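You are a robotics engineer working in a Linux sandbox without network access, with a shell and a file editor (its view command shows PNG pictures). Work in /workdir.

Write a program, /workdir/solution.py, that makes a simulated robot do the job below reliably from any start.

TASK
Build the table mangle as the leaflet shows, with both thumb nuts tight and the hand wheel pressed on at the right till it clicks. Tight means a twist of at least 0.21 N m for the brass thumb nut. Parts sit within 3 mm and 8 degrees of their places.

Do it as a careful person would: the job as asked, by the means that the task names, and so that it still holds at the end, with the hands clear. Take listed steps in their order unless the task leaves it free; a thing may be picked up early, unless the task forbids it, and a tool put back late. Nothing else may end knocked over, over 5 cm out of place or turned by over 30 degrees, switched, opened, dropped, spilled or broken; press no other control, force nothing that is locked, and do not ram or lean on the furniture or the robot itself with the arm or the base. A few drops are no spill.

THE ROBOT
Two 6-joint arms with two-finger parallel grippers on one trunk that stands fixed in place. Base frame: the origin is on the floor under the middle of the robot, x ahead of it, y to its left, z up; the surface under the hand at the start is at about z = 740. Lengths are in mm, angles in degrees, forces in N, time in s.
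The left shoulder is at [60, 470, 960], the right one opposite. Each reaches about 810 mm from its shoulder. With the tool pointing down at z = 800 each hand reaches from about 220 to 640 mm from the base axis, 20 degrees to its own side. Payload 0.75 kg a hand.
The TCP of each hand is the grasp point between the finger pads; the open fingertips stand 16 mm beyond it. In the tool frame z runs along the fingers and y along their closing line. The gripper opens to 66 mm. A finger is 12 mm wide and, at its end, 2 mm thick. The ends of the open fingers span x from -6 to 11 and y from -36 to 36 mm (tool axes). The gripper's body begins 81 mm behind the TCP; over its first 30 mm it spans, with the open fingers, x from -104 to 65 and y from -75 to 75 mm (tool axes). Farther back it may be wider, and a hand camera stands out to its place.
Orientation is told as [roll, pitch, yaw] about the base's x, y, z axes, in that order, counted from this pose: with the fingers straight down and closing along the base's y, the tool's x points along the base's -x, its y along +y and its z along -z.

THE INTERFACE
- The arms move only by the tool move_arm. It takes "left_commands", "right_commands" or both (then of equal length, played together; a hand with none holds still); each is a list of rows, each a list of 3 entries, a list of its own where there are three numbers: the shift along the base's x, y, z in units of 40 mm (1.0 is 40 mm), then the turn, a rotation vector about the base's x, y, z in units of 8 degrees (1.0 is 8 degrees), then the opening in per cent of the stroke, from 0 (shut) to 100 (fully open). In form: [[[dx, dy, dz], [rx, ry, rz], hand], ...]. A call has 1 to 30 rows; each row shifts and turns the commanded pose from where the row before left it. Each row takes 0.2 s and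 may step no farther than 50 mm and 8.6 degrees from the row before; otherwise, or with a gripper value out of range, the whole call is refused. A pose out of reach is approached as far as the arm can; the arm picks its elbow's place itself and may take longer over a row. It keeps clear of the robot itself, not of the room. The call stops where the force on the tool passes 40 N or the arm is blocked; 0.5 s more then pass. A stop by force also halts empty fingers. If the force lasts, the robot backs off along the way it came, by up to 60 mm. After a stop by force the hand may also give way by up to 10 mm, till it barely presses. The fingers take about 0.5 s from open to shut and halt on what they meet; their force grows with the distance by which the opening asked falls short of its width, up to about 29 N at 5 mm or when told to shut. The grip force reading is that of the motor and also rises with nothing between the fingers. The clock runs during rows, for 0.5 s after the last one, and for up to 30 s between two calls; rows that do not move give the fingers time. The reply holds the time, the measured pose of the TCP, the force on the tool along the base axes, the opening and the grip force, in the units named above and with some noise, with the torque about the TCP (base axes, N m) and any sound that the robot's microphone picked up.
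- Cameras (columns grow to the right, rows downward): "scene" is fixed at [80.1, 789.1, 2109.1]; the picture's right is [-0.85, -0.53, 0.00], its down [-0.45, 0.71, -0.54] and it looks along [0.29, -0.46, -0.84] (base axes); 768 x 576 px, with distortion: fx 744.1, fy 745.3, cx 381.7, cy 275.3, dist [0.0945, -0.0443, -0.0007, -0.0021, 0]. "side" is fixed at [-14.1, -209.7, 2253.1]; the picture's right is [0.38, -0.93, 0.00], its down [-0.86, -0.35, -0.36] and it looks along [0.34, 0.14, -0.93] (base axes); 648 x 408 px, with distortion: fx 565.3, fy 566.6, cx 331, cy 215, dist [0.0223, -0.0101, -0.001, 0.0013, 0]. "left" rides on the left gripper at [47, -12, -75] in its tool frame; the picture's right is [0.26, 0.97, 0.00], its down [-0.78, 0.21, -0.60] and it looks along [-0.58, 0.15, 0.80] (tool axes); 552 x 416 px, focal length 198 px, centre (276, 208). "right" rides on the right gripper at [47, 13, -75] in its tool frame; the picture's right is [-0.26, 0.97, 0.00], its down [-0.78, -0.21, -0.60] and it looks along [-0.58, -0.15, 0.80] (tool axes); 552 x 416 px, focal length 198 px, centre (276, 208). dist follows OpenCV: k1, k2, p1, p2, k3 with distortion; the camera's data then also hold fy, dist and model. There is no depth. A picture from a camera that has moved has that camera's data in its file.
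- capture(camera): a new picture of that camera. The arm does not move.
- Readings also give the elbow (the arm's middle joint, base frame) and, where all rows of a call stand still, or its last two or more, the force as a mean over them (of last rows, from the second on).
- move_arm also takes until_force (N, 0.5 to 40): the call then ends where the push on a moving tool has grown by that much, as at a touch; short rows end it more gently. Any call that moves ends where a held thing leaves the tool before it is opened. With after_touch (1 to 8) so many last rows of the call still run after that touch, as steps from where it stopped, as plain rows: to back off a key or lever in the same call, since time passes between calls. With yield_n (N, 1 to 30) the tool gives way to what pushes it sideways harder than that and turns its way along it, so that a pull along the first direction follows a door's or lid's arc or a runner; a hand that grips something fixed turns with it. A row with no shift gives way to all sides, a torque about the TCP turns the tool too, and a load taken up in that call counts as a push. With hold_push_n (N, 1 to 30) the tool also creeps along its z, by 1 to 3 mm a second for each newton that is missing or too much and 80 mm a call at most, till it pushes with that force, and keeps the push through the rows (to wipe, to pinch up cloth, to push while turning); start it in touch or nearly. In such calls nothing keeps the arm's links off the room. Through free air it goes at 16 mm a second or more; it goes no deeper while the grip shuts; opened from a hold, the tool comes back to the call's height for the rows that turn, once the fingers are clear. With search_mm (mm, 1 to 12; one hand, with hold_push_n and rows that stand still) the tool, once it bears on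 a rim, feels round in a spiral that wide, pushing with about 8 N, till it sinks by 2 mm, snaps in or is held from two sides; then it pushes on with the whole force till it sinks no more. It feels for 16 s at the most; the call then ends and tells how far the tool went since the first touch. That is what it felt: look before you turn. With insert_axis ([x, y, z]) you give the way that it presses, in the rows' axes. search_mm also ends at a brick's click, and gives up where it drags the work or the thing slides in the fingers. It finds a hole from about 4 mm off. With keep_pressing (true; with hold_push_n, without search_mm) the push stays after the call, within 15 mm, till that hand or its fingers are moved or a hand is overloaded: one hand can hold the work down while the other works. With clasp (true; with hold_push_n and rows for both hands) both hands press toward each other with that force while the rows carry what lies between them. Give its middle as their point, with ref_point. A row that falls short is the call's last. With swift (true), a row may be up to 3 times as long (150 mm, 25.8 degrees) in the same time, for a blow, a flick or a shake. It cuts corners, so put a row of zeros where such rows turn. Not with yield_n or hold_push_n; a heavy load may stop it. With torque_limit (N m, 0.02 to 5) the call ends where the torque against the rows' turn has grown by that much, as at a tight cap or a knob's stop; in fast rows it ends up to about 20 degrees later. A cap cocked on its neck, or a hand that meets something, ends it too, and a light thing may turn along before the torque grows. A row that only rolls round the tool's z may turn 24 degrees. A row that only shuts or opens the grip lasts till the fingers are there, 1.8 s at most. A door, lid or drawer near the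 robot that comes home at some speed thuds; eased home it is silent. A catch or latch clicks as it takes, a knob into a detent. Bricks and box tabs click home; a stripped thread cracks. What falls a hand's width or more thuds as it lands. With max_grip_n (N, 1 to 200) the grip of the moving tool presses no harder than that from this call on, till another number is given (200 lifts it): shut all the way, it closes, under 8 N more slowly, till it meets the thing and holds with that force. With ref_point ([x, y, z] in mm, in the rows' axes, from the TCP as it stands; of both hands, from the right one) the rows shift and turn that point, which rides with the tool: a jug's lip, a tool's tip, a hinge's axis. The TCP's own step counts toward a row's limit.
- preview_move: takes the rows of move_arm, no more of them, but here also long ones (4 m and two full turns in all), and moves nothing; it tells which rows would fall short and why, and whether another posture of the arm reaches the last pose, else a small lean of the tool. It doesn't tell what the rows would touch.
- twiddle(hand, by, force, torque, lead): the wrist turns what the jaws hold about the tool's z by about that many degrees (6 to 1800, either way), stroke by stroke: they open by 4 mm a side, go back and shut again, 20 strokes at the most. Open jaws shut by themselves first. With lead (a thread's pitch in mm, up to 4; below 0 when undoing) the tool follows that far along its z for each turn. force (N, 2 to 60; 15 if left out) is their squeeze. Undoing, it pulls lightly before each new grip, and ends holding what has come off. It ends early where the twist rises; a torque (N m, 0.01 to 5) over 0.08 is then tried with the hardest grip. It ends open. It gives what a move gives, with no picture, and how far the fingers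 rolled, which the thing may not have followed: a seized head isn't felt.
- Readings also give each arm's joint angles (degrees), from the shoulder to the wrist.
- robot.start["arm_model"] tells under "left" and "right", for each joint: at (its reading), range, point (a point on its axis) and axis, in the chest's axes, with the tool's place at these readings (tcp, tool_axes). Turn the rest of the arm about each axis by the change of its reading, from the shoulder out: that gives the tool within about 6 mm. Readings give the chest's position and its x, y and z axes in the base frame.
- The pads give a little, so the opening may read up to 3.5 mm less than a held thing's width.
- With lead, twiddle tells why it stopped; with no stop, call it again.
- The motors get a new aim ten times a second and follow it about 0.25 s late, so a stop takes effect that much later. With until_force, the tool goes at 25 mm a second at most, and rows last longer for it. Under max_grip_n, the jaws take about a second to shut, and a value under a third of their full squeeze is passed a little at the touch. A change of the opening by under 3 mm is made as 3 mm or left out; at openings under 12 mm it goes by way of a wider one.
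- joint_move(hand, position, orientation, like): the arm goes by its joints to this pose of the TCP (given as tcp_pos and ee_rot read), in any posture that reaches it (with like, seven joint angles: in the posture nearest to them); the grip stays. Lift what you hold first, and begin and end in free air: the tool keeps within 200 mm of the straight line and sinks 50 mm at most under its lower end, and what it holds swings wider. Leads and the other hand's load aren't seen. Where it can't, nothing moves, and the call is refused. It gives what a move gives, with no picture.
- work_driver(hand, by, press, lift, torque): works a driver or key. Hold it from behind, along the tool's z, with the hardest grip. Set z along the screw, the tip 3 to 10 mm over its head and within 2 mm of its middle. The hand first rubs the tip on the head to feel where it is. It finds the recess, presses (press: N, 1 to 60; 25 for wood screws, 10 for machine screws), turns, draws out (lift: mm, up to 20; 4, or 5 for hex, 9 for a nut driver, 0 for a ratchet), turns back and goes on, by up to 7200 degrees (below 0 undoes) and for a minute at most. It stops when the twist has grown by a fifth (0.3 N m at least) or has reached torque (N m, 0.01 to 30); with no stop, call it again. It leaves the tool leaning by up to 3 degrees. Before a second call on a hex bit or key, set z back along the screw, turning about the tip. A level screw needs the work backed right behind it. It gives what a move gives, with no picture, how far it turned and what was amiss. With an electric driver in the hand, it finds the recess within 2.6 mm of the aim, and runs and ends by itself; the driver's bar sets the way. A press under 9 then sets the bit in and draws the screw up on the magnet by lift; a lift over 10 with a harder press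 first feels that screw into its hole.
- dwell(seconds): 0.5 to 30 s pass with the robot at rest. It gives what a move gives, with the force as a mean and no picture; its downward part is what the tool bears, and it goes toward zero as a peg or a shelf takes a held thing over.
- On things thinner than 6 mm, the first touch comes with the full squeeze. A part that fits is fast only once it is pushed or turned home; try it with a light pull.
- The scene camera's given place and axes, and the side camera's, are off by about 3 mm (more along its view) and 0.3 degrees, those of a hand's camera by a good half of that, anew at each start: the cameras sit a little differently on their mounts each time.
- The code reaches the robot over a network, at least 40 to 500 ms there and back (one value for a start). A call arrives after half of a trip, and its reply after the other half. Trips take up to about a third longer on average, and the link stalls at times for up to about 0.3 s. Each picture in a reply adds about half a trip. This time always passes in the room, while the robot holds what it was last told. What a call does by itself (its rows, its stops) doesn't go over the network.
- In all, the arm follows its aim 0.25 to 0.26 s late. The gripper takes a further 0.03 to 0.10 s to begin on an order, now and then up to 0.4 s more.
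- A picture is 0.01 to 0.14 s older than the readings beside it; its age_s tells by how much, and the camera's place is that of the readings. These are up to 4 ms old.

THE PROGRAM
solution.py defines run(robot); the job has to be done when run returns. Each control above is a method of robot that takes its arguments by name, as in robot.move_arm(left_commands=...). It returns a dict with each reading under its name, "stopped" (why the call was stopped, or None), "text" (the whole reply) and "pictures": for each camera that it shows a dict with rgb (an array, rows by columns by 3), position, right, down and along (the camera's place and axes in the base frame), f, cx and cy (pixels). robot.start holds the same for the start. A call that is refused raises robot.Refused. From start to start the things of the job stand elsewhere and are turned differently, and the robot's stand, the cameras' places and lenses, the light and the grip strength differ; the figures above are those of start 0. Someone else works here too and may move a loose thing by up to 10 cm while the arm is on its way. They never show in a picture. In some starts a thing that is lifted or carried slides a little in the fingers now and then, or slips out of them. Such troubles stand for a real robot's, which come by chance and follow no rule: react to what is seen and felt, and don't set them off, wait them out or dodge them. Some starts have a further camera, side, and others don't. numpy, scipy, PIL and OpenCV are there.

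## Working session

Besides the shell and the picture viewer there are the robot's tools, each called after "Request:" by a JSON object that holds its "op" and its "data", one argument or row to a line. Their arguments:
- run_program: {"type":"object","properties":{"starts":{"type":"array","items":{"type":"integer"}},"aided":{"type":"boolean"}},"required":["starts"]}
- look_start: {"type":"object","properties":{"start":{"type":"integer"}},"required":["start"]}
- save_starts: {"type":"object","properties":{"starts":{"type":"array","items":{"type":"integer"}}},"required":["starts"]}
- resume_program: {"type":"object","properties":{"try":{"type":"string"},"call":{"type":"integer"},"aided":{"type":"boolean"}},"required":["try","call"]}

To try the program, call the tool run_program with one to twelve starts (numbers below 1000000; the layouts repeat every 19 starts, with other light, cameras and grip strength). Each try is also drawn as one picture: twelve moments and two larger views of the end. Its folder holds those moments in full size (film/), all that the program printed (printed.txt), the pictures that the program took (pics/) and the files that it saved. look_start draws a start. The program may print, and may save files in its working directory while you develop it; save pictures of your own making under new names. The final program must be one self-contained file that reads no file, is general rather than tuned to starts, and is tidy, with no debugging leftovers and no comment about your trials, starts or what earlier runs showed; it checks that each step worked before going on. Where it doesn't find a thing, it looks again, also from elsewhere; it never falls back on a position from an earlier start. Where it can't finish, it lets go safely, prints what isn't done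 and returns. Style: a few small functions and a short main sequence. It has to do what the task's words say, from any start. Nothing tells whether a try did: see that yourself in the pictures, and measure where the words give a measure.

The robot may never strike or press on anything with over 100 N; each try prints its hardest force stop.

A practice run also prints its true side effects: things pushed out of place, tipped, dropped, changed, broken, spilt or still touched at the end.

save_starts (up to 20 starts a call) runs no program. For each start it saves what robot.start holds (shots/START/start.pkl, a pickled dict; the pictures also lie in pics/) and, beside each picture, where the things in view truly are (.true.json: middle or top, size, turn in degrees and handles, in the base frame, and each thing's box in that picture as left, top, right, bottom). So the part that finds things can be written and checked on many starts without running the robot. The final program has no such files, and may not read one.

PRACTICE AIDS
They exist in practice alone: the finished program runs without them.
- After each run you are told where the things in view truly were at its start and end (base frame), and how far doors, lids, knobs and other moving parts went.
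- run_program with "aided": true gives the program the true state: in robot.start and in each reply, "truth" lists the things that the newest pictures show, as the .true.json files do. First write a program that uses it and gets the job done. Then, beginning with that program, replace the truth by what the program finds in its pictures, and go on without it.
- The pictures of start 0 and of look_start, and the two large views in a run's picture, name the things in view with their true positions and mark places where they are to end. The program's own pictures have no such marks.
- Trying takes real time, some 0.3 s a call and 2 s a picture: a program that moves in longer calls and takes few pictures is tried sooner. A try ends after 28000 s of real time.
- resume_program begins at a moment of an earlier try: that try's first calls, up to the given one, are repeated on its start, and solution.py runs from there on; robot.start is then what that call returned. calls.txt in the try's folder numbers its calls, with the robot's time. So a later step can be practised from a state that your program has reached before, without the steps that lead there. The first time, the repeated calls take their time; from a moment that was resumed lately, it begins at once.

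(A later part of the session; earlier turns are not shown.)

```bash
cd /workdir && cat src/i_plan.py src/l_rest.py src/m_job.py; cat /tmp/t3.py; cat w/F.py; cat w/go.sh
```

```text
# ---------------------------------------------------------------- choosing arms and grips

BACK_OFF, WIDE, NARROW = 40, 14, 8  # how far the hand draws back; how far the fingers open to take and to let go
SIGHT_LINE = unit(np.array([-44, 0, 81.0]))  # of a hand camera to a held part; depth along it is seen poorly
Move = collections.namedtuple('Move', 'kind arm grip width bend way cost taker', defaults=[None])


def reach_cost(q):
    least = leeway(q).min(-1)
    return np.where(least > -1.5, 5 / (np.maximum(least, -1.5) + 3) + np.maximum(-least, 0), np.inf)


def lowest(shape, poses):
    """Height of the lowest corner of a shape that is made of boxes, at each of the poses."""
    up = poses[..., 2, :3]
    return poses[..., 2, 3] + (up @ (shape.high + shape.low).T - abs(up) @ (shape.high - shape.low).T).min(-1) / 2


class Moves:
    """All arms, grips and wrist bends with which a part may go along one of the ways, or back along it.

    A cost is a hope until its move has been checked. A hold is the number of an arm and a grip."""

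    def __init__(self, kind, cell, part, grips, ways, spare):
        self.kind, self.arms, self.spare, self.part = kind, list(cell.arms.values()), spare, part
        self.grips, self.widths, grip_costs, self.least_gaps = grips
        self.obstacles = cell.things(part) + [cell.table, PLATFORM] + cell.unseen
        way_costs, self.ways = (np.array(column) for column in zip(*ways))
        ends = self.ways[:, -1] @ self.grips[:, None]
        grip, way = np.nonzero(lowest(PALM['left'], ends) > cell.table.pose[2, 3])
        hopes = np.array([[reach_cost(arm.joints(ends[grip, way], bend)[:, None]) for bend in (1, -1)] for arm in self.arms])
        self.arm, flipped, i = np.nonzero(np.isfinite(hopes))
        self.grip, self.way, self.bend, self.hold = grip[i], way[i], 1 - 2 * flipped, 2 * grip[i] + self.arm
        self.fee = way_costs[self.way] + grip_costs[self.grip] / 2
        if kind == 'put':
            sight = ends[self.grip, self.way, :3, :3] @ SIGHT_LINE
            ahead = unit(self.ways[:, -1, :3, 3] - self.ways[:, -2, :3, 3])[self.way]
            self.fee += 1.2 * norm(np.cross(sight, ahead), axis=1)
        self.cost = self.fee + hopes[np.isfinite(hopes)] + 0.25
        self.checked = np.zeros(len(self.cost), bool)

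    def check(self, chosen):
        for number, arm in enumerate(self.arms):
            i = chosen[self.arm[chosen] == number]
            way, g = self.ways[self.way[i]], self.grip[i]
            tools = np.insert(way, -1, (way[:, -2] + way[:, -1]) / 2, axis=1) @ self.grips[g, None]
            tools = np.concatenate([tools, tools[:, -1:] @ [shift(z=-BACK_OFF * k) for k in (0, 0.5, 1)]], 1)
            q, count = arm.joints(tools, self.bend[i, None]), tools.shape[1]
            opening = np.minimum(self.widths[g, None] + self.spare * (np.arange(count) >= count - 3), STROKE)
            gap = np.where(abs(np.diff(q, axis=1)).max((1, 2)) < 50, 12.0, 0)
            for coarse, k in itertools.product((6, 1), np.roll(range(count), 3)):
                alive = np.flatnonzero(gap > self.least_gaps[g])
                for shape, poses, spacing in arm.pieces(q[alive, k], opening[alive, k]):
                    gap[alive] = np.minimum(gap[alive], gaps(shape, poses, self.obstacles, spacing * coarse, 12))
            strain = arm.strain(q, None if self.kind == 'slide' else self.part).max(1)
            cost = self.fee[i] + reach_cost(q) + 3 / np.maximum(gap, 1) + 2 * np.maximum(strain - MOST_STRAIN + 1, 0)
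            self.cost[i] = np.where((gap > self.least_gaps[g]) & ((strain < MOST_STRAIN) | (self.kind == 'put')), cost, np.inf)
        self.checked[chosen] = True

    def move(self, i):
        g = self.grip[i]
        return Move(self.kind, self.arms[self.arm[i]], self.grips[g], self.widths[g], self.bend[i],
                    self.ways[self.way[i]], self.cost[i])


class Handovers:
    """Pairs of moves with which one arm may pass a part to the other in the air."""

    def __init__(self, cell, part, grips, wishes):
        u = cell.random.uniform
        poses = turn(Y, u(-50, 50, 40)) @ turn(Z, u(0, 360, 40)) @ turn(X, u(-15, 15, 40))
        poses[:, :3, 3] = u([380, -80, 980], [440, 80, 1040], (40, 3))
        self.moves = m = Moves('pass', cell, part, grips, [(0, [pose, pose]) for pose in poses], WIDE)
        pairs, palms = [np.zeros((2, 0), int)], m.grips[m.grip] @ [0, 0, -90, 1]
        for way, arm in itertools.product(range(40), range(2)):
            odds = [np.exp(-m.cost - wish[m.hold]) * (m.way == way) * (m.arm == (arm + k) % 2) for k, wish in enumerate(wishes)]
            if min(map(np.sum, odds)) > 0:
                drawn = np.array([cell.random.choice(len(p), 20000, p=p / p.sum()) for p in odds])
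                apart = norm(palms[drawn[0]] - palms[drawn[1]], axis=1) > 142
                pairs.append(np.unique(drawn[:, apart][:, :600], axis=1))
        self.giver, self.taker = np.hstack(pairs)
        self.cost, self.checked = m.cost[self.giver] + m.cost[self.taker], np.zeros(len(self.giver), bool)

    def check(self, chosen):
        m = self.moves
        for number in range(2):
            i = chosen[m.arm[self.giver[chosen]] == number]
            gap = np.full(len(i), 25.0)
            for backs in ((0, 0), (0, BACK_OFF), (BACK_OFF, 0)):
                alive, pieces = np.flatnonzero(gap > 12), []
                for arm, j, back in zip(np.roll(m.arms, number), (self.giver[i[alive]], self.taker[i[alive]]), backs):
                    q = arm.joints(m.ways[m.way[j], -1] @ m.grips[m.grip[j]] @ shift(z=-back), m.bend[j])
                    gap[alive] *= leeway(q) > 3
                    pieces.append(arm.pieces(np.nan_to_num(q), m.widths[m.grip[j]] + WIDE)[1:])
                for (a, at, spacing), (b, there, _) in itertools.product(*pieces):
                    gap[alive] = np.minimum(gap[alive], gaps(a, inv(there) @ at, [Body(b, np.eye(4))], 3 * spacing, 25))
            self.cost[i] += np.where(gap > 12, 25 / np.maximum(gap, 1) - 1, np.inf)
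        self.checked[chosen] = True

    def move(self, i):
        return self.moves.move(self.giver[i])._replace(taker=self.moves.move(self.taker[i]), cost=self.cost[i])


def least_by(keys, costs, count):
    least = np.full(count, np.inf)
    np.minimum.at(least, keys, costs)
    return least


def cheapest(start, chain, limit):
    """Cost and moves of the cheapest path through the chain, if it is under the limit.

    Each link is a table with the states that its moves lead from and to; start is the cost of each first state."""
    size = len(start) + 1000
    for turn_number in range(40):
        costs = [table.cost + 0.12 * turn_number * ~table.checked + 1e-9 * np.arange(len(table.cost)) for table, _, _ in chain]
        before, after = [start[chain[0][1]]], [0]
        for (_, _, out), (_, into, _), cost in zip(chain, chain[1:], costs):
            before.append(least_by(out, before[-1] + cost, size)[into])
        for (_, into, _), (_, _, out), cost in zip(chain[::-1], chain[-2::-1], costs[::-1]):
            after.insert(0, least_by(into, after[0] + cost, size)[out])
        totals = [sum(terms) for terms in zip(before, costs, after)]
        if totals[0].min(initial=np.inf) > limit + 0.12 * turn_number * len(chain):
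            break
        best = [(table, total.argmin()) for (table, _, _), total in zip(chain, totals)]
        if all(table.checked[i] for table, i in best):
            return totals[0].min(), [table.move(i) for table, i in best]
        for (table, _, _), total in zip(chain, totals):
            i = np.flatnonzero(~table.checked & (total < np.inf))
            table.check(i[np.argsort(total[i])[:int(80 * 1.5 ** min(turn_number, 10))]])
    return np.inf, None


def lifts(poses, turns):
    return [(0, [shift(z=30) @ pose @ T, pose @ T]) for pose in poses for T in turns]


def is_vacant(cell, part, places, keep_free=()):
    """At which of the poses the part would lie on the table, with room around it."""
    corners = carry(inv(cell.table.pose) @ places, part.shape.corners)
    inside = (corners[..., 0] > TABLE.corners[0, 0] + 3) & (abs(corners[..., 1]) < TABLE.corners[-1, 1] - 60)
    return inside.all(1) & (gaps(part.shape, places, [*cell.things(part), *keep_free], 8, 40) > 25)


def free_places(cell, part, any_side=False):
    """Where the part may lie on the table, upright or on any side, near the front edge; between the arms if there is room."""
    rests = part.rests[1:] if part.shape in ROLLERS else part.rests if any_side else part.rests[:1]
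    poses = [turn(Z, yaw) @ rest for rest in rests
             for yaw in range(0, 360 if rest[2, 2] < 0.99 else 1 if part.shape in (NUT, BUFFER) else 180, 20)]
    for xs, ys in ((range(-245, -190, 25), range(-220, 200, 30)), (range(-245, -50, 35), range(-450, 450, 45))):
        places = np.array([cell.table.pose @ shift(x, y) @ pose for x, y, pose in itertools.product(xs, ys, poses)])
        if len(places := places[is_vacant(cell, part, places)]) > 2:
            return cell.random.permutation(places)[:min(10 + 6 * len(poses), 60 * len(rests))]
    raise NoWay(f'there is no room to lay the {part.name} down')


def route(cell, part, ways):
    """The moves that bring the part to the end of one of the ways: directly, or changing grip on the way."""
    ways, holder = [(cost, np.array(way) @ T) for cost, way in ways for T in part.turns], cell.holder(part)
    grips = part.all_grips()
    start, first, found = np.zeros(2 * len(part.grips)), [], (np.inf, None)
    if holder:
        held, number = [np.array([x]) for x in (inv(part.in_tool), part.held_width, 0, 0.3)], int(holder.hand == 'right')
        put = Moves('put', cell, part, held, ways, NARROW)
        found = cheapest(np.where(np.arange(2) == number, 0, np.inf), [(put, put.hold, put.hold)], 20)
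        if found[0] < 6:
            return found[1]
        grips = [np.concatenate(pair) for pair in zip(grips, held)]
        start = np.where(np.arange(len(start) + 2) == len(start) + number, 0, np.inf)
    else:
        take = Moves('take', cell, part, grips, lifts([part.pose], part.turns), WIDE)
        first = [(take, take.hold, take.hold)]
    put = Moves('put', cell, part, grips, ways, NARROW)
    last = [(put, put.hold, put.hold)]

    def consider(fee, middle):
        nonlocal found
        cost, moves = cheapest(start + fee, first + middle + last, min(found[0], 40))
        found = min(found, (cost, moves), key=lambda pair: pair[0])

    def laid(any_side):
        places, turns = free_places(cell, part, any_side), part.turns[::3 if len(part.turns) > 2 else 1]
        lay = Moves('lay', cell, part, grips, lifts(places, turns), WIDE)
        return [(lay, lay.hold, lay.way // len(turns)), (lay, lay.way // len(turns), lay.hold)]

    if not holder:
        consider(0, [])
    if found[0] > 7:
        consider(3, laid(False))
    if found[0] > 10 and part.shape.radius > 60:
        sources = start + (least_by(take.hold, take.cost, len(start)) if first else 0)
        goals = least_by(put.hold, put.cost, len(start))
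        for stages in ([sources, goals], [sources, np.zeros(len(start)), goals]):
            if found[0] > 4 + 4 * len(stages):
                tables = [Handovers(cell, part, grips, wishes) for wishes in itertools.pairwise(stages)]
                consider(4 * len(tables), [(h, h.moves.hold[h.giver], h.moves.hold[h.taker]) for h in tables])
    for times in (1, 2, 3):
        if not found[1]:
            consider(3 * times, laid(True) * times)
    if not found[1]:
        raise NoWay(f'no way to bring the {part.name} to its place')
    return found[1]
# ---------------------------------------------------------------- bringing the rollers within reach


def set_aside(cell, part, keep_free):
    """Lays the part down near where it lies, clear of the bodies."""
    steps = grid(240, 20)
    places = pose_of(steps) @ part.pose
    order = np.argsort(norm(steps, axis=1))
    places = places[order[is_vacant(cell, part, places[order], keep_free)]][:12]
    if not len(places):
        raise Trouble(f'there is no room to set the {part.name} aside')
    lay(cell, part, fetch(cell, part, lifts(places, part.turns[:1])))


def slide_rest(cell, riders, step):
    """Slides the rest over the table by the step, holding the nearest roller down in it."""
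    handle = min(riders[1:], key=lambda roller: roller.middle()[0])
    ways = [(0, [pose_of(step) @ handle.pose @ T, handle.pose @ T]) for T in handle.turns]
    moves = Moves('slide', cell, handle, handle.all_grips(), ways, WIDE)
    found = cheapest(np.zeros(2 * len(handle.grips)), [(moves, moves.hold, moves.hold)], 20)[1]
    if not found:
        raise Trouble('no arm can slide the roller rest')
    arm = found[0].arm
    cell.note('move', found[0])
    cell.park(cell.other(arm))
    grasp(cell, handle, found[0])
    arm.load, start = None, arm.tool()
    try:
        arm.glide(pose_of(step) @ start, 4, push=np.array([0, 0, -8]))
        cell.note('slid', step_between(start, arm.tool()), step, arm.force)
    finally:
        for body in riders:
            body.pose = shift(*step_between(start, arm.tool())[:2]) @ body.pose
        arm.drive([arm.q], fingers=handle.held_width + WIDE)
        arm.glide(arm.tool() @ shift(z=-BACK_OFF))


def bring_near(cell, roller):
    """Gets the rest to where an arm can lift the roller off it, as near to its first place as may be."""
    riders = [cell.rest] + [part for part in cell.things() if part.shape in ROLLERS and not cell.holder(part)
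                            and norm(part.middle() - cell.rest.middle()) < 70]
    steps = grid(150, 5)
    reach = np.min([norm((roller.middle() - shoulder(hand))[:2] + steps[:, :2], axis=1) for hand in SIDE], axis=0)
    astray, still = norm((cell.rest.pose - cell.rest_home)[:3, 3] + steps[:, :3], axis=1), ~steps.any(1)
    costs = np.where(reach < roller.lifting_reach + 5 * still, astray - 36 * still, np.inf)
    if roller not in riders or still[costs.argmin()]:
        return

    def brushes(thing, steps):
        return np.min([gaps(body.shape, pose_of(steps * share) @ body.pose, [thing], 8)
                       for body in riders for share in (0.25, 0.5, 0.75, 1)], axis=0) < 7

    loose = [part for part in cell.things(*riders) if part in cell.parts and not part.seated]
    for thing in cell.things(*riders):
        costs[brushes(thing, steps)] += 15 if thing in loose else np.inf
    if costs.min() == np.inf:
        raise Trouble('there is no room to slide the roller rest')
    step = steps[costs.argmin()]
    cell.note('rest step', step, [part.name for part in loose if brushes(part, step[None])])
    for part in loose:
        if brushes(part, step[None]):
            set_aside(cell, part, [Body(body.shape, pose_of(step) @ body.pose) for body in riders])
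    slide_rest(cell, riders, step)
# ---------------------------------------------------------------- the job

Step = collections.namedtuple('Step', 'name side ways seat')


def steps():
    """The leaflet's steps, with ways and seats in the frame's axes."""
    sides, wheel = (-1, 1), shift(0, -123.5, 69.4) @ turn(X, 90)
    return [Step('drip pan', 0, pan_ways(), shift(z=12)),
            *[Step('bearing', s, slide_ways(s, 49.5, (0, 20, 40, 55, 65, 75, 90)), shift(0, 95 * s, 49.5)) for s in sides],
            Step('grey roller', 0, roller_ways(69.5, 86), shift(z=69.5)),
            Step('cream roller', 0, roller_ways(109.7, 182), shift(z=109.7)),
            *[Step('pressure block', s, slide_ways(s, 122, (0, 10, 20)), shift(0, 95 * s, 122)) for s in sides],
            *[Step('buffer', s, buffer_ways(shift(0, 95 * s, 122)), shift(0, 95 * s, 141.5)) for s in sides],
            Step('top bar', 0, bar_ways(), shift(z=166.3)),
            *[Step('thumb nut', s, nut_ways(s), shift(-19.5 * s, 95 * s, 181.3)) for s in sides],
            Step('feed board', 0, board_ways(), shift(-52, 0, 68)),
            Step('hand wheel', 0, wheel_ways(wheel), wheel)]


def pick_part(cell, step):
    """The loose part for the step; of two, the one that lies more to the step's side."""
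    loose = [part for part in cell.parts if part.name == step.name and not part.seated]
    return max(loose, key=lambda part: -np.inf if part.pose is None else step.side * part.pose[1, 3])


def carry_out(cell, step):
    part, seat = pick_part(cell, step), cell.frame.pose @ step.seat
    ways = [(cost, cell.frame.pose @ np.array(way)) for cost, way in step.ways]
    (fasten if part.shape is NUT else mount)(cell, part, ways, seat)


def clear_hands(cell):
    """Lays down what a hand still holds and takes both arms away from the table."""
    try:
        put_down(cell)
        for arm in cell.arms.values():
            cell.park(arm)
    except Trouble as trouble:
        print(trouble)


def run(robot):
    cell, to_do = Cell(robot), steps()
    try:
        cell.find_frame()
        find_parts(cell)
        while to_do:
            carry_out(cell, to_do[0])
            to_do.pop(0)
    except Trouble as trouble:
        print(f'{trouble}; not done:', ', '.join(step.name for step in to_do))
    clear_hands(cell)
exec(open('/workdir/w/F.py').read())
import re
def cell_of(run):
    R=Run(run); st=R.calls[0][2]; st={**st,'pictures':{h:{**p,'rgb':None} for h,p in st['pictures'].items()}}
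    c=Cell(types.SimpleNamespace(start=st)); t=open(f'/workdir/runs/{run}/printed.txt').read()
    t=t[t.index('] frame [')+8:]; t=t[:t.index('])]')]; x=np.array(re.findall(r'-?\d+\.\d*',t),float)
    c.frame.pose=c.table.pose=shift(*x[:3])@turn(Z,x[5])
    for a,e in zip(c.arms.values(),x[6:].reshape(2,-1)): a.errors=e
    return R,c
if __name__=='__main__':
  rows=[]
  for run,at,end in (('054_start77',(650,450),90),('054_start88',(680,420),95),('054_start79',(630,425),100)):
    R,c=cell_of(run); ims=[]
    for n in [n for n in range(end+12) if R.calls[n][0]=='capture']:
        v=view_at(R,c,n); a=c.arms[v.hand]; a.table_tone=v.balance(c.table.pose,a.table_tone)
        p=np.array([[*at,765.]])
        if n>end-20 and v.shows(p)[0] and norm(v.eye()-p)<480:
            u,w=v.pixels(p)[0].astype(int); cut=lambda m:cv2.resize(cv2.getRectSubPix(np.float32(m),(160,120),(float(u),float(w))),(320,240))
            ims.append(np.hstack([cut(v.rgb)[...,::-1],cut(np.dstack([v.share('grey'),v.share('brass'),v.share('wood')])*255)]))
    rows.append(np.hstack((ims+ims)[:2]))
  cv2.imwrite('/tmp/a.jpg',np.vstack(rows))
"offline access to recorded fits"
exec(open('/workdir/w/S.py').read()); load=lambda p:pickle.load(open(p,'rb'))
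import glob
def load_log(run): return [e for f in sorted(glob.glob(f'/workdir/runs/{run}/log*.pkl')) for e in load(f)]
PARTS=make_parts()
class Run:
    def __init__(s,run):
        s.name=run; s.calls=[e for e in load_log(run) if 'refused' not in e[2]]; s.fits=load(f'/workdir/runs/{run}/fits.pkl')
    def view(s,f,first=True):
        v=View.__new__(View); v.__dict__.update(f['view']); v.rgb=np.float32(cv2.imdecode(s.calls[v.n][2]['pictures'][v.hand]['rgb'],1)); v.shares={}
        if first: v.pose=v.first_pose
        logs=np.log(cv2.GaussianBlur(v.rgb,(0,0),0.6)+6); v.tones=np.float32(np.dstack([logs[...,0]-logs[...,1],logs[...,2]-logs[...,1],logs[...,1]])-v.level)
        return v
    def screens(s,f):
        return ([] if f['kind']=='frame' else [Body(FRAME,f['frame'])])+[Body(p.shape,T) for i,(p,T) in enumerate(zip(PARTS,f['poses'])) if T is not None and i!=f['part']]
    def grasps(s):
        "lists: loose fits, then held fits / events"
        out=[]; loose=[]
        for f in s.fits:
            if f['kind']=='loose': loose=(loose+[f])[-2:]
            elif f['kind']=='width': out.append((loose,[]))
            elif out and f['kind'] in('held','poke','frame','misfit'): out[-1][1].append(f)
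        return out
    def truth(s,f):
        L=[t for t in s.calls[f['view']['n']][2].get('truth') or [] if SH.get(t['name']) is PARTS[f['part']].shape]
        m=Body(PARTS[f['part']].shape,f['pose']).middle()
        return min(L,key=lambda t:norm(t['centre']-m),default=None)
def view_at(R,c,n):
    "the view of call n, with the cell's arms set as they were"
    r=next(R.calls[k][2] for k in range(n,-1,-1) if 'left_tcp_pos' in R.calls[k][2])
    for a in c.arms.values(): a.read(r); a.drift=np.eye(4); a.load=None
    (h,p),=R.calls[n][2]['pictures'].items(); a=c.arms[h]
    v=View(a,{**p,'rgb':cv2.imdecode(p['rgb'],1)}); v.balance(c.table.pose,a.table_tone); return v
#!/bin/bash
# usage: go.sh 'python config lines'
cd /workdir; (cat w/job.py; echo "$1") > w/cur.py; python w/build.py w/cur.py
```

```bash
cd /workdir && cat w/S.py; cat w/hooks.py | head -150; cat w/job.py; cat w/P.py; ls runs/054_start83 | head -30
```

```text
"load dev build offline; usage: exec, then c,k=restore(path)"
import sys,os,types
os.system('cd /workdir && python w/build.py dev >/dev/null && cp solution.py /tmp/devsol.py')
exec(compile(open('/tmp/devsol.py').read(),'/tmp/devsol.py','exec'))
ROBOT=types.SimpleNamespace(n=0,t=0)
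def step_of(c,k):
    s=steps()[k]; return pick_part(c,s),[(cost,c.frame.pose@np.array(w)) for cost,w in s.ways],c.frame.pose@s.seat
# ---- DEV HOOKS
import pickle,time,traceback,sys,os
np.set_printoptions(precision=1,suppress=True,linewidth=200,legacy='1.25')
_src=open('/workdir/w/P.py').read(); exec(_src[_src.index('def draw('):])
class Rec:
    def __init__(s,robot):
        s._r=robot; s.start=robot.start; s.Refused=robot.Refused; s.log=[('start',{},s.pack(robot.start))]; s.n=0; s.t=0; s.truth=robot.start.get('truth')
    def pack(s,r):
        r=dict(r)
        if r.get('pictures'): r['pictures']={k:{**p,'rgb':cv2.imencode('.png',p['rgb'],[cv2.IMWRITE_PNG_COMPRESSION,1])[1]} for k,p in r['pictures'].items() if k in SIDE}
        return r
    def __getattr__(s,name):
        def call(**kw):
            try: r=getattr(s._r,name)(**kw)
            except s.Refused as e: s.log.append((name,kw,{'refused':str(e)})); say('REFUSED',name,e,np.array(kw.get('like',0))); raise
            s.n+=1; s.t=r.get('t',s.t); s.log.append((name,kw,s.pack(r)))
            if r.get('heard') or r.get('stopped'): say('EVENT',r.get('heard'),r.get('stopped'))
            if r.get('truth'): s.truth=r['truth']
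            return r
        return call
def recorded(body):
    def run(robot):
        R=robot if type(robot).__name__=='Replay' else Rec(robot); globals()['ROBOT']=R; t=time.process_time()
        try: body(R)
        except Exception: traceback.print_exc(file=sys.stdout)
        print('cpu',round(time.process_time()-t),'calls',R.n)
        if R is not robot: [pickle.dump(R.log[i:i+350],open(f'log_{i//350:02d}.pkl','wb')) for i in range(0,len(R.log),350)]; pickle.dump(FITS,open('fits.pkl','wb')); print('\n'*3000)
    return run
def say(*a): print(f'[{ROBOT.n} {ROBOT.t:.0f}s]',*a,flush=True)
def desc(o):
    T=o.way[-1]@o.grip; q=o.arm.joints(np.array(o.way)@o.grip,o.bend)
    return f"{o.kind}:{o.arm.hand[0]} c{o.cost:.1f} w{o.width:.0f} t{np.degrees(np.arccos(-T[2,2])):.0f} az{np.degrees(np.arctan2(T[1,2],T[0,2])):.0f}{'v^'[int(T[2,0]>0)]} L{leeway(q).min():.0f} z{o.way[-1][2,3]-740:.0f}"+(' >'+desc(o.taker) if o.taker else '')
SHEET=[]
def note(cell,kind,*a):
    if kind=='search': say('search',a[0].name,[round(m,2) for m,_ in a[1][:4]],a[1] and round(a[1][0][1].score,2),a[1] and xyz(a[1][0][1].pose))
    elif kind=='move': say(desc(a[0]))
    elif len(a)==3 and isinstance(a[2],Fit):
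        body,view,fit=a; say(kind,getattr(body,'name',''),view.hand,f'{fit.score:.2f} {fit.met}',fit.step,'sd',np.sqrt(np.diag(inv(fit.weight))))
        b=body if kind=='frame' else fit.body
        try: SHEET.append(draw(view,[b],cell.things(body),size=330,pad=25,text=f'{ROBOT.n} {kind} {fit.score:.2f}'))
        except Exception as e: pass
    else: say(kind,*a)
Cell.note=note
def flush_sheet(name):
    if SHEET: tile(SHEET[:25],f'sheet_{name}.jpg',5); del SHEET[:25]
    if SHEET: flush_sheet(name+'b')
def snapshot(cell,k):
    names={id(p):i for i,p in enumerate(cell.parts)}
    arms={h:{**{n:v for n,v in a.__dict__.items() if n not in('robot','load','reply')},'load':names.get(id(a.load))} for h,a in cell.arms.items()}
    parts=[{n:v for n,v in p.__dict__.items() if n in('pose','in_tool','held_width','seated','last_seen','turns_done')}|{'tracing':p.tracing and (tuple(p.tracing.shape),p.tracing.pose)} for p in cell.parts]
    pickle.dump(dict(arms=arms,parts=parts,frame=cell.frame.pose,rest=cell.rest.pose,home=cell.rest_home,k=k,n=ROBOT.n,start=START),open(f'snap_{k}.pkl','wb')); say('== SNAP',k)
def restore(path,robot=None):
    import types
    S=pickle.load(open(path,'rb')); c=Cell(types.SimpleNamespace(start=S['start'])); c.robot=robot; globals()['START']=S['start']
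    for p,d in zip(c.parts,S['parts']):
        p.__dict__.update(d)
        if p.tracing: p.tracing=Body(Tracing(*p.tracing[0]),p.tracing[1])
    for h,a in c.arms.items():
        a.__dict__.update({n:v for n,v in S['arms'][h].items() if n not in('band','wound','wound_doubt')}); a.robot=robot; robot and a.read(robot.start); a.aim=S['arms'][h].get('aim',forward(h,a.q)); a.load=None if a.load is None else c.parts[a.load]
    c.frame.pose=c.table.pose=S['frame']; c.rest.pose=S['rest']; c.rest_home=S.get('home',S['rest']); c.unseen=[Body(LEAFLET_ZONE,c.frame.pose)]
    if robot: robot.n=S['n']
    return c,S['k']
def begin(robot,resume=None):
    if resume: return restore(resume,robot)
    globals()['START']={**{k:v for k,v in robot.start.items() if k!='pictures'},'pictures':{h:{**robot.start['pictures'][h],'rgb':None} for h in SIDE}}
    c=Cell(robot); c.find_frame(); say('frame',xyz(c.frame.pose),len(c.sightings),[a.errors for a in c.arms.values()]); del SHEET[:]
    find_parts(c); return c,0
FITS=[]; _note=Cell.note; _look=Cell.look
def look2(cell,arm):
    v=_look(cell,arm); v.level=arm.table_tone; v.first_pose=v.pose; v.n=ROBOT.n; return v
def note2(cell,kind,*a):
    if len(a)==3 and isinstance(a[2],Fit):
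        body,v,fit=a; arm=cell.arms[v.hand]
        FITS.append(dict(n=ROBOT.n,kind=kind,name=getattr(body,'name','frame'),part=cell.parts.index(body) if body in cell.parts else -1,before=body.pose,pose=fit.pose,score=fit.score,
            view={k:x for k,x in v.__dict__.items() if k not in('rgb','tones','shares')},poses=[p.pose for p in cell.parts],frame=cell.frame.pose,rest=cell.rest.pose,tool=arm.tool()))
    elif kind in('width','poke','misfit'): FITS.append(dict(n=ROBOT.n,kind=kind))
    _note(cell,kind,*a)
Cell.note=note2; Cell.look=look2
def job(robot):
    c,k0=begin(robot,RESUME); FIX(c)
    for k,step in enumerate(steps()):
        if k<k0 or k in SKIP: continue
        snapshot(c,k)
        if k>LAST: return
        say('=====',k,step.name,step.side)
        try: carry_out(c,step)
        except Trouble as t:
            say('FAILED',t); snapshot(c,100+k); return
        finally: flush_sheet(str(k))
    clear_hands(c); say('ALL DONE')
RESUME=None; LAST=99; SKIP=[]; FIX=lambda c:None
run=recorded(job)
"dev helpers on top of the production modules"
import glob,pickle,json,time,sys,os,types
for f in sorted(glob.glob('/workdir/src/[a-z]_*.py')): exec(compile(open(f).read(),f,'exec'))
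np.set_printoptions(precision=2,suppress=True,linewidth=200)
def load(p): return pickle.load(open(p,'rb'))
CAL2={'left':np.array([.44,.11,-.03,.39,-1.43,1.1,-.4,-.68,2.12,0,0,0]),'right':np.array([.13,.46,-.39,-1.88,1.25,3.38,-.1,.83,-2.99,-.1,.19,.16])}
def mkview(pic,r,h,err=None):
    arm=Arm(types.SimpleNamespace(start={**r,'pictures':{h:pic}}),h)
    if err is not None: arm.errors=err
    return View(arm,pic)
def old(k,run='005'):
    o=load(f'/workdir/runs/{run}_start2/{k}.pkl'); return mkview(o['pic'],o['r'],o['hand'],CAL2[o['hand']])
def draw(view,bodies,others=(),size=420,pad=14,roi=None,gamma=.75,text='',dots=True):
    U=[outline(view,b,[o for o in others if o is not b],0)[1] for b in bodies]; A=np.vstack(U)
    if roi is None and len(A)==0: roi=(0,0,552,416)
    if roi is None:
        c=(A.min(0)+A.max(0))/2; w=(A.max(0)-A.min(0)).max()/2+pad; roi=(*np.maximum(c-w,0).astype(int),*(c+w).astype(int))
    x0,y0,x1,y1=roi; im=(255*(np.float32(view.rgb[y0:y1,x0:x1,::-1])/255)**gamma).astype(np.uint8); s=size/max(im.shape[:2])
    im=cv2.resize(im,None,fx=s,fy=s,interpolation=cv2.INTER_CUBIC)
    for u in A if dots else []: cv2.circle(im,tuple(int(v) for v in np.round(((u-[x0,y0]+.5)*s-.5)*16)),int(min(18,6+3*s)),(255,0,255),-1,cv2.LINE_AA,4)
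    im=cv2.rotate(im,cv2.ROTATE_180); cv2.putText(im,text,(4,14),0,.5,(0,255,255),1); return im
def tile(ims,out='/workdir/w/c.png',cols=4):
    H=max(i.shape[0] for i in ims); W=max(i.shape[1] for i in ims)
    ims=[cv2.copyMakeBorder(i,0,H-i.shape[0],0,W-i.shape[1],0) for i in ims]
    while len(ims)%cols: ims.append(ims[0]*0)
    cv2.imwrite(out,np.vstack([np.hstack(ims[i:i+cols]) for i in range(0,len(ims),cols)]))
def xyz(T): return np.r_[T[:3,3],Rotation.from_matrix(T[:3,:3]).as_euler('xyz',degrees=True)]
SH={'drip pan':PAN,'wooden bearing':BEARING,'pressure block':BLOCK,'rubber buffer':BUFFER,'grey roller':GREY_ROLLER,'cream roller':CREAM_ROLLER,'top bar':BAR,'feed board':BOARD,'brass thumb nut':NUT,'hand wheel':WHEEL}
def true_body(t):
    "lying parts only"
    S=SH[t['name']]; yaw=t['yaw']+90
    if 'roller' in t['name']: yaw=(t['yaw']+90)%180-90
    return Body(S,shift(*t['centre'])@turn(Z,yaw)@shift(*-S.middle))
calls.txt
film
film.png
fits.pkl
log_00.pkl
log_01.pkl
pics
printed.txt
sheet_0.jpg
sheet_0b.jpg
sheet_0bb.jpg
snap_0.pkl
snap_100.pkl
solution.py
```

```bash
cd /workdir && cat src/d_models.py; cut -c1-260 runs/054_start83/printed.txt | grep -n -v -E 'sight |search' | sed -n 1,70p
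```

```text
# ---------------------------------------------------------------- the robot and the things

# A finger's y counts outward from its pad.
FINGER = Shape(hand=[np.vstack([box(-2.5, 8, 0, 2.5, 16, 16), box(-6, 11.5, 1, 8, 0, 0),
                                box(-22, 19, 4.5, 23, -40, -40)]),
                     box(-25, 22, 5, 27, -74, -40), axle(13, 5, 26) + [18, 0, -52]])
PALM = {hand: Shape(hand=[box(-26, 26, -76, 76, -105, -73), box(-39, 39, -45, 45, -140, -73),
                          box(38, 66, 12 * s - 12, 12 * s + 12, -96, -72),
                          box(-113, -39, -28, 28, -140, -95), box(-38, 38, -38, 38, -235, -140)])
        for hand, s in SIDE.items()}
UPPER_LINK = Shape(hand=[box(-45, 45, -50, 50, 40, 340), box(0, 100, -50, 50, 260, 340)])
FORE_LINK = Shape(hand=[box(-38, 38, -42, 42, -40, 320)])
PLATFORM = Body(Shape(hand=[box(-300, 185, -700, 700, 0, 840)]), np.eye(4))
TABLE = Shape(table=[box(-272, 450, -700, 700, -100, 0)])


def finger_poses(tool, width):
    out = np.eye(4) + np.multiply.outer(width / 2, shift(y=1) - np.eye(4))
    return [tool @ out, tool @ np.diag([1., -1, 1, 1]) @ out]


def both_ways(points):
    return [piece for half in mirrored(points, X) for piece in mirrored(half, Y)]


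def wall(a, b, inner_a, inner_b, height):
    return np.array([[*corner, z] for corner in (a, b, inner_a, inner_b) for z in (0, height)])


# The frame's origin lies on the table, midway between the slots; y runs along the rollers.
# Each part has the frame's axes as it sits in the mangle, but for the wheel, whose axis is z.
FRAME = Shape(1.5, green=[box(-69.7, 49.3, -124.6, 124.6, 1.3, 10.4), *mirrored(box(-26.4, 26.4, 87.2, 102.9, 10.4, 49.5), Y),
                          *mirrored(box(-63.7, -26.4, 87.2, 102.9, 10.4, 66.6), Y),
                          *both_ways(box(12.6, 26.4, 87.2, 102.9, 49.5, 166.3))],
              steel=[*mirrored(rod(3.85, 66.6, 80.4, -52, 95), Y), *mirrored(rod(3.85, 80.4, 83.8, -52, 95, 2.6), Y),
                     rod(2.7, 166.3, 191, -19.5, 95), rod(2.7, 166.3, 191, 19.5, -95)])
LEAFLET = Shape(white=[carry(turn(Y, 33), box(0, 3, -214, 214, 0, 317))])
LEAFLET_ZONE = Shape(white=[np.vstack([box(95, 450, -620, 50, 0, 0), box(260, 450, -620, 50, 280, 280)])])
REST = Shape(wood=[box(-74, 74, -70, 70, 0, 8), *both_ways(box(17, 27, 52, 68, 8, 15)),
                   *both_ways(box(57.5, 67.5, 52, 68, 8, 15))])
PAN = Shape(tin=[box(-26, 26, -81, 81, 0, 2), *mirrored(box(27.5, 28.7, -78, 78, 0, 23.5), X),
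                 *mirrored(box(-23, 23, 82.8, 84, 0, 23.5), Y),
                 *both_ways(wall((28.7, 78), (27, 82.3), (27.5, 78), (26.2, 81.5), 23.5)),
                 *both_ways(wall((23, 84), (27, 82.3), (23, 82.8), (26.2, 81.5), 23.5))])
BEARING = Shape(1, wood=[box(-11.9, 11.9, -8.75, 8.75, 0, 14.8), *mirrored(box(-17.8, 17.8, 8.75, 12.45, 0, 14.8), Y),
                         *mirrored(box(5.7, 11.9, -8.75, 8.75, 14.8, 26.7), X),
                         *both_ways(box(5.7, 17.8, 8.75, 12.45, 14.8, 26.7))])
GREY_ROLLER = Shape(grey=[axle(20, -75, 75)], steel=[axle(4.9, -137, 111), axle(3.5, -141, -137, 4.9),
                                                      *mirrored(axle(12.3, 75, 81, 4.9), Y)])
CREAM_ROLLER = Shape(brass=[*mirrored(axle(11.8, 75, 103), Y), *mirrored(axle(16.9, 75, 82), Y),
                            *mirrored(axle(16.9, 82, 85.8, 11.8), Y)], cream=[axle(20, -75.2, 75.2)])
ROLLERS = GREY_ROLLER, CREAM_ROLLER
BLOCK = Shape(1, black=[box(-11.9, 11.9, -8.8, 8.8, 0, 19.4), *mirrored(box(-17.9, 17.9, 8.8, 12.5, 5.7, 19.4), Y)],
              steel=[rod(3.85, 19.4, 25.5), rod(3.85, 25.5, 28.9, tip=2.6)])
BUFFER = Shape(0.5, red=[rod(10.9, 0, 24.4)], hole=[rod(4.5, 0, 24.4)])
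BAR = Shape(1, green=[box(-28.1, 28.1, -111.9, 111.9, 0, 8.1), box(-8, 8, -47, 47, 8.1, 25.5)],
            hole=[rod(3.6, 0, 8.1, -19.5, 95), rod(3.6, 0, 8.1, 19.5, -95)])
NUT = Shape(0.6, brass=[rod(7.85, 0, 6.2), rod(13.4, 6.2, 17.1)], hole=[rod(3, 0, 17.1)])
BOARD = Shape(1, wood=[box(-21, 21, -110.2, 110.2, 0, 11.8)], hole=mirrored(rod(4.6, 0, 11.8, 0, 95), Y))
RIM = np.vstack([carry(turn(Z, a), box(37, 46.3, 0, 0, 0, 9.5)) for a in (0, 22.5)])
WHEEL = Shape(red=[rod(11.7, 0, 33.5), *carry(turn(Z, np.arange(16) * 22.5), RIM),
                   *carry(turn(Z, np.arange(4) * 90), box(11, 37.5, -2.7, 2.7, 1.9, 6.8))],
              wood=[rod(5.3, 9.5, 32, 40.7)])
19:[77 140s] frame [590.2 101.3 740.3   0.    0.    0.3] 18 [array([-0. ,  0.2, -0.4, -0.2,  0.8,  5.7,  0.9,  0.9,  5.5, -0. ,  0.1,  0. ,  0.1, -0. , -0.4]), array([ 0.4,  0.4, -0.6, -0.6,  0. ,  7.1,  0.2,  1. ,  1.1, -0.1, -0. , -0. , -0.1,  0. , -0.3])]
34:[91 161s] == SNAP 0
35:[91 161s] ===== 0 drip pan 0
36:[91 161s] take:r c1.2 w1 t54 az96v L28 z0
37:[100 206s] loose drip pan right 0.59 231 [-0.5  2.6 -0.  -0.  -0.1  0.4] sd [0.2 0.4 0.2 0.1 0.2 0.2]
38:[100 206s] settle [-0.5  1.8 -0.7  0.  -0.   0.2]
39:[101 209s] glide [ 0.9 -0.6  0.4  0.  -0.3  0.2]
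40:[102 209s] loose drip pan right 0.53 186 [ 0.3 -0.7  0.4  0.  -0.   0.2] sd [0.2 0.2 0.2 0.1 0.1 0.2]
41:[104 212s] settle [ 0.  -0.1 -0.7  0.  -0.1  0.1]
42:[105 213s] width 2.1 1.2 33.1 [ 0.8 -0.  -1.2 -0.  -0.   0.1]
43:[106 213s] held drip pan right 0.51 101 [-0.1 -0.3  0.   0.9  0.   0.1] sd [0.1 0.1 0.2 0.2 0.2 0.1]
44:[110 218s] held drip pan right 0.46 60 [-0.  -0.1  0.  -0.3 -0.   0. ] sd [0.1 0.1 0.1 0.2 0.1 0.1]
45:[110 218s] pass:r c1.4 w1 t84 az26v L40 z282 >pass:l c0.4 w1 t37 az-20v L46 z282
46:[115 230s] held drip pan right 0.55 72 [-0.1 -0.1  0.1 -0.4 -0.2  0. ] sd [0.1 0.1 0.1 0.1 0.1 0.1]
47:[120 237s] loose drip pan left 0.47 128 [-1.9 -1.1 -2.5  0.9  1.4  0.4] sd [0.8 0.6 0.4 0.5 0.7 0.4]
48:[121 239s] settle [-0.5 -0.3 -0.3  0.2  0.2  0. ]
49:[122 241s] glide [ 0.4  0.5 -1.3  0.3  0.   0.1]
50:[123 241s] loose drip pan left 0.42 103 [ 0.2  0.  -0.1 -0.1 -0.1 -0.1] sd [0.6 0.6 0.4 0.3 0.4 0.3]
51:[124 243s] settle [ 0.7  0.2  0.3 -0.2 -0.3 -0.1]
52:[125 245s] width 2.1 1.2 33.0 [ 0.7 -0.2  0.3 -0.2 -0.2 -0.1]
53:[126 245s] held drip pan left 0.48 49 [-0.  -0.4  0.  -0.5 -0.  -0.1] sd [0.2 0.1 0.2 0.3 0.3 0.2]
54:[137 264s] held drip pan left 0.59 41 [-0.  -0.   0.  -0.2  0.   0.2] sd [0.1 0.1 0.1 0.2 0.2 0.1]
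55:[137 264s] put:l c2.7 w1 t17 az-19^ L14 z20
56:[144 273s] held drip pan left 0.47 33 [ 0.   0.2 -0.1  0.2 -0.   0.3] sd [0.1 0.1 0.1 0.2 0.2 0.1]
57:[144 273s] frame  left 0.68 26 [-0.2  0.2 -0.2 -0.  -0.1 -0.1] sd [0.7 0.6 0.7 0.2 0.1 0.1]
58:[146 278s] held drip pan left 0.16 11 [ 0.   0.1  0.  -0.  -0.   0.1] sd [0.1 0.1 0.1 0.2 0.3 0.3]
59:[146 278s] frame  left 0.45 75 [ 0.5 -0.1  0.1  0.   0.1 -0.1] sd [0.4 0.5 0.4 0.2 0.2 0.1]
60:[150 286s] approach [-11.1  -8.   -2.4   2.8   0.2  -7.1] [0. 0. 0.]
61:[154 291s] approach [-8.9 -5.3 -1.8  2.6  0.3 -7.1] [3.  3.  1.7]
62:[158 296s] approach [-5.3 -2.8 -1.2  2.3  0.2 -6.9] [6.  5.1 2.4]
63:[162 301s] approach [-3.  -0.6 -0.6  2.6  0.3 -7. ] [7.6 6.  2.8]
64:[163 302s] slide 8.2 6.5 [-9.9 -6.9  8.2  2.6  0.1 -7.1] [-0.9  1.2  4.6]
65:[164 303s] slide 8.3 4.5 [-8.7 -7.4  8.3  2.4 -0.1 -7.2] [-0.8  0.4  8.2]
66:[165 304s] poke
67:[166 306s] slide 5.1 2.0 [-2.9  0.5 -5.1  0.6  0.6 -0.8] [ 2.3 -0.7 -3.1]
68:[167 307s] slide 5.1 0.0 [-3.1  0.6 -5.1  0.6  0.6 -0.8] [ 0.1  0.1 -2.8]
69:[168 308s] slide 4.9 -2.0 [-3.4  0.7 -4.9  0.9  0.5 -1.1] [-0.4  0.5 -3. ]
70:[169 309s] slide 4.6 -4.0 [-5.1  0.7 -4.6  1.3  0.8 -1.5] [ 1.6  0.4 -4.7]
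71:[171 310s] held drip pan left 0.11 8 [-0.  -0.1  0.  -0.   0.  -0.2] sd [0.1 0.1 0.1 0.2 0.3 0.3]
72:[171 310s] frame  left 0.49 56 [-0.1 -0.   0.3 -0.  -0.1 -0.1] sd [0.4 0.5 0.5 0.2 0.2 0.1]
73:[175 319s] approach [-4.2  0.9 -1.1  2.8  0.  -6.3] [0. 0. 0.]
74:[179 324s] approach [-1.6  0.3 -1.   3.  -0.1 -6.3] [ 2.9 -0.7  0.8]
75:[183 329s] approach [-1.3  0.2 -0.8  3.   0.1 -6.6] [ 3.6 -0.8  1.2]
76:[187 334s] approach [-0.8  0.3 -0.8  2.9  0.1 -6.4] [ 3.9 -0.8  1.4]
77:[188 335s] slide 9.9 7.7 [-2.1  0.4  9.9  2.5 -0.5 -6.6] [1.2 0.4 1.5]
78:[189 336s] slide 9.9 5.7 [-1.8  0.4  9.9  2.5 -0.6 -6.7] [-1.3  2.   6.3]
79:[190 337s] poke
80:[191 338s] slide 4.9 1.9 [-2.6  0.5 -4.9  0.5  0.5 -0.8] [ 3.1 -2.6 -3. ]
81:[192 339s] slide 4.5 -0.1 [-3.6  0.6 -4.5  0.9  0.6 -1.2] [ 0.5 -0.8 -4.9]
82:[194 340s] held drip pan left 0.14 10 [-0.   0.1  0.  -0.  -0.   0.1] sd [0.1 0.1 0.1 0.2 0.3 0.4]
83:[194 340s] frame  left 0.58 66 [-0.  -0.1  0.1  0.  -0.  -0.1] sd [0.4 0.5 0.4 0.2 0.2 0.1]
84:[198 349s] approach [-3.7  2.3 -1.4  2.8  0.  -6. ] [0. 0. 0.]
85:[202 354s] approach [-0.6  1.2 -0.9  3.1 -0.  -6.4] [ 2.6 -1.6  1. ]
86:[206 359s] approach [ 0.4  1.  -0.6  3.1 -0.2 -6.5] [ 2.8 -2.1  1.4]
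87:[210 364s] approach [-0.   1.1 -0.4  3.  -0.3 -6.3] [ 2.7 -2.4  1.5]
88:[211 365s] slide 9.7 8.0 [-2.2  3.7  9.7  3.1 -0.3 -6.5] [-0.9  0.4  2.8]
89:[212 366s] slide 9.7 6.0 [-0.7  3.   9.7  2.9 -0.6 -6.6] [-0.3  0.4  4.5]
90:[213 368s] poke
91:[214 369s] slide 4.2 1.8 [-2.2  0.3 -4.2  0.4  0.5 -0.6] [ 3.3 -2.  -1.4]
92:[215 370s] slide 4.2 -0.2 [-3.1  0.  -4.2  0.6  0.6 -1. ] [ 2.7 -0.6 -4.6]
93:[217 371s] held drip pan left 0.16 11 [ 0.   0.  -0.  -0.1 -0.   0. ] sd [0.1 0.1 0.1 0.2 0.3 0.3]
94:[217 371s] frame  left 0.48 51 [ 0.1 -0.  -0.   0.  -0.  -0. ] sd [0.4 0.5 0.5 0.2 0.2 0.1]
95:[221 380s] approach [-3.4  4.2 -1.2  2.9 -0.  -6.2] [0. 0. 0.]
96:[225 385s] approach [ 2.3  3.  -0.6  2.9 -0.3 -6.2] [ 2.4 -2.9  0.9]
97:[229 390s] approach [ 0.1  3.4 -0.8  3.2 -0.  -6. ] [ 1.5 -4.2  1.1]
98:[233 396s] approach [ 1.7  2.2 -0.3  3.1 -0.2 -6.1] [ 1.4 -5.2  1.4]
99:[234 397s] slide 10.1 8.2 [ 0.9  7.8 10.1  3.2 -0.3 -6.3] [-0.6  0.7  4.1]
100:[235 398s] slide 10.1 6.2 [ 1.6  7.8 10.1  3.2 -0.4 -6.2] [-0.4  0.8  4.9]
101:[236 399s] poke
102:[237 400s] slide 4.0 1.8 [-3.1  0.2 -4.   0.7  0.5 -1.2] [ 3.4 -2.6 -5.6]
```

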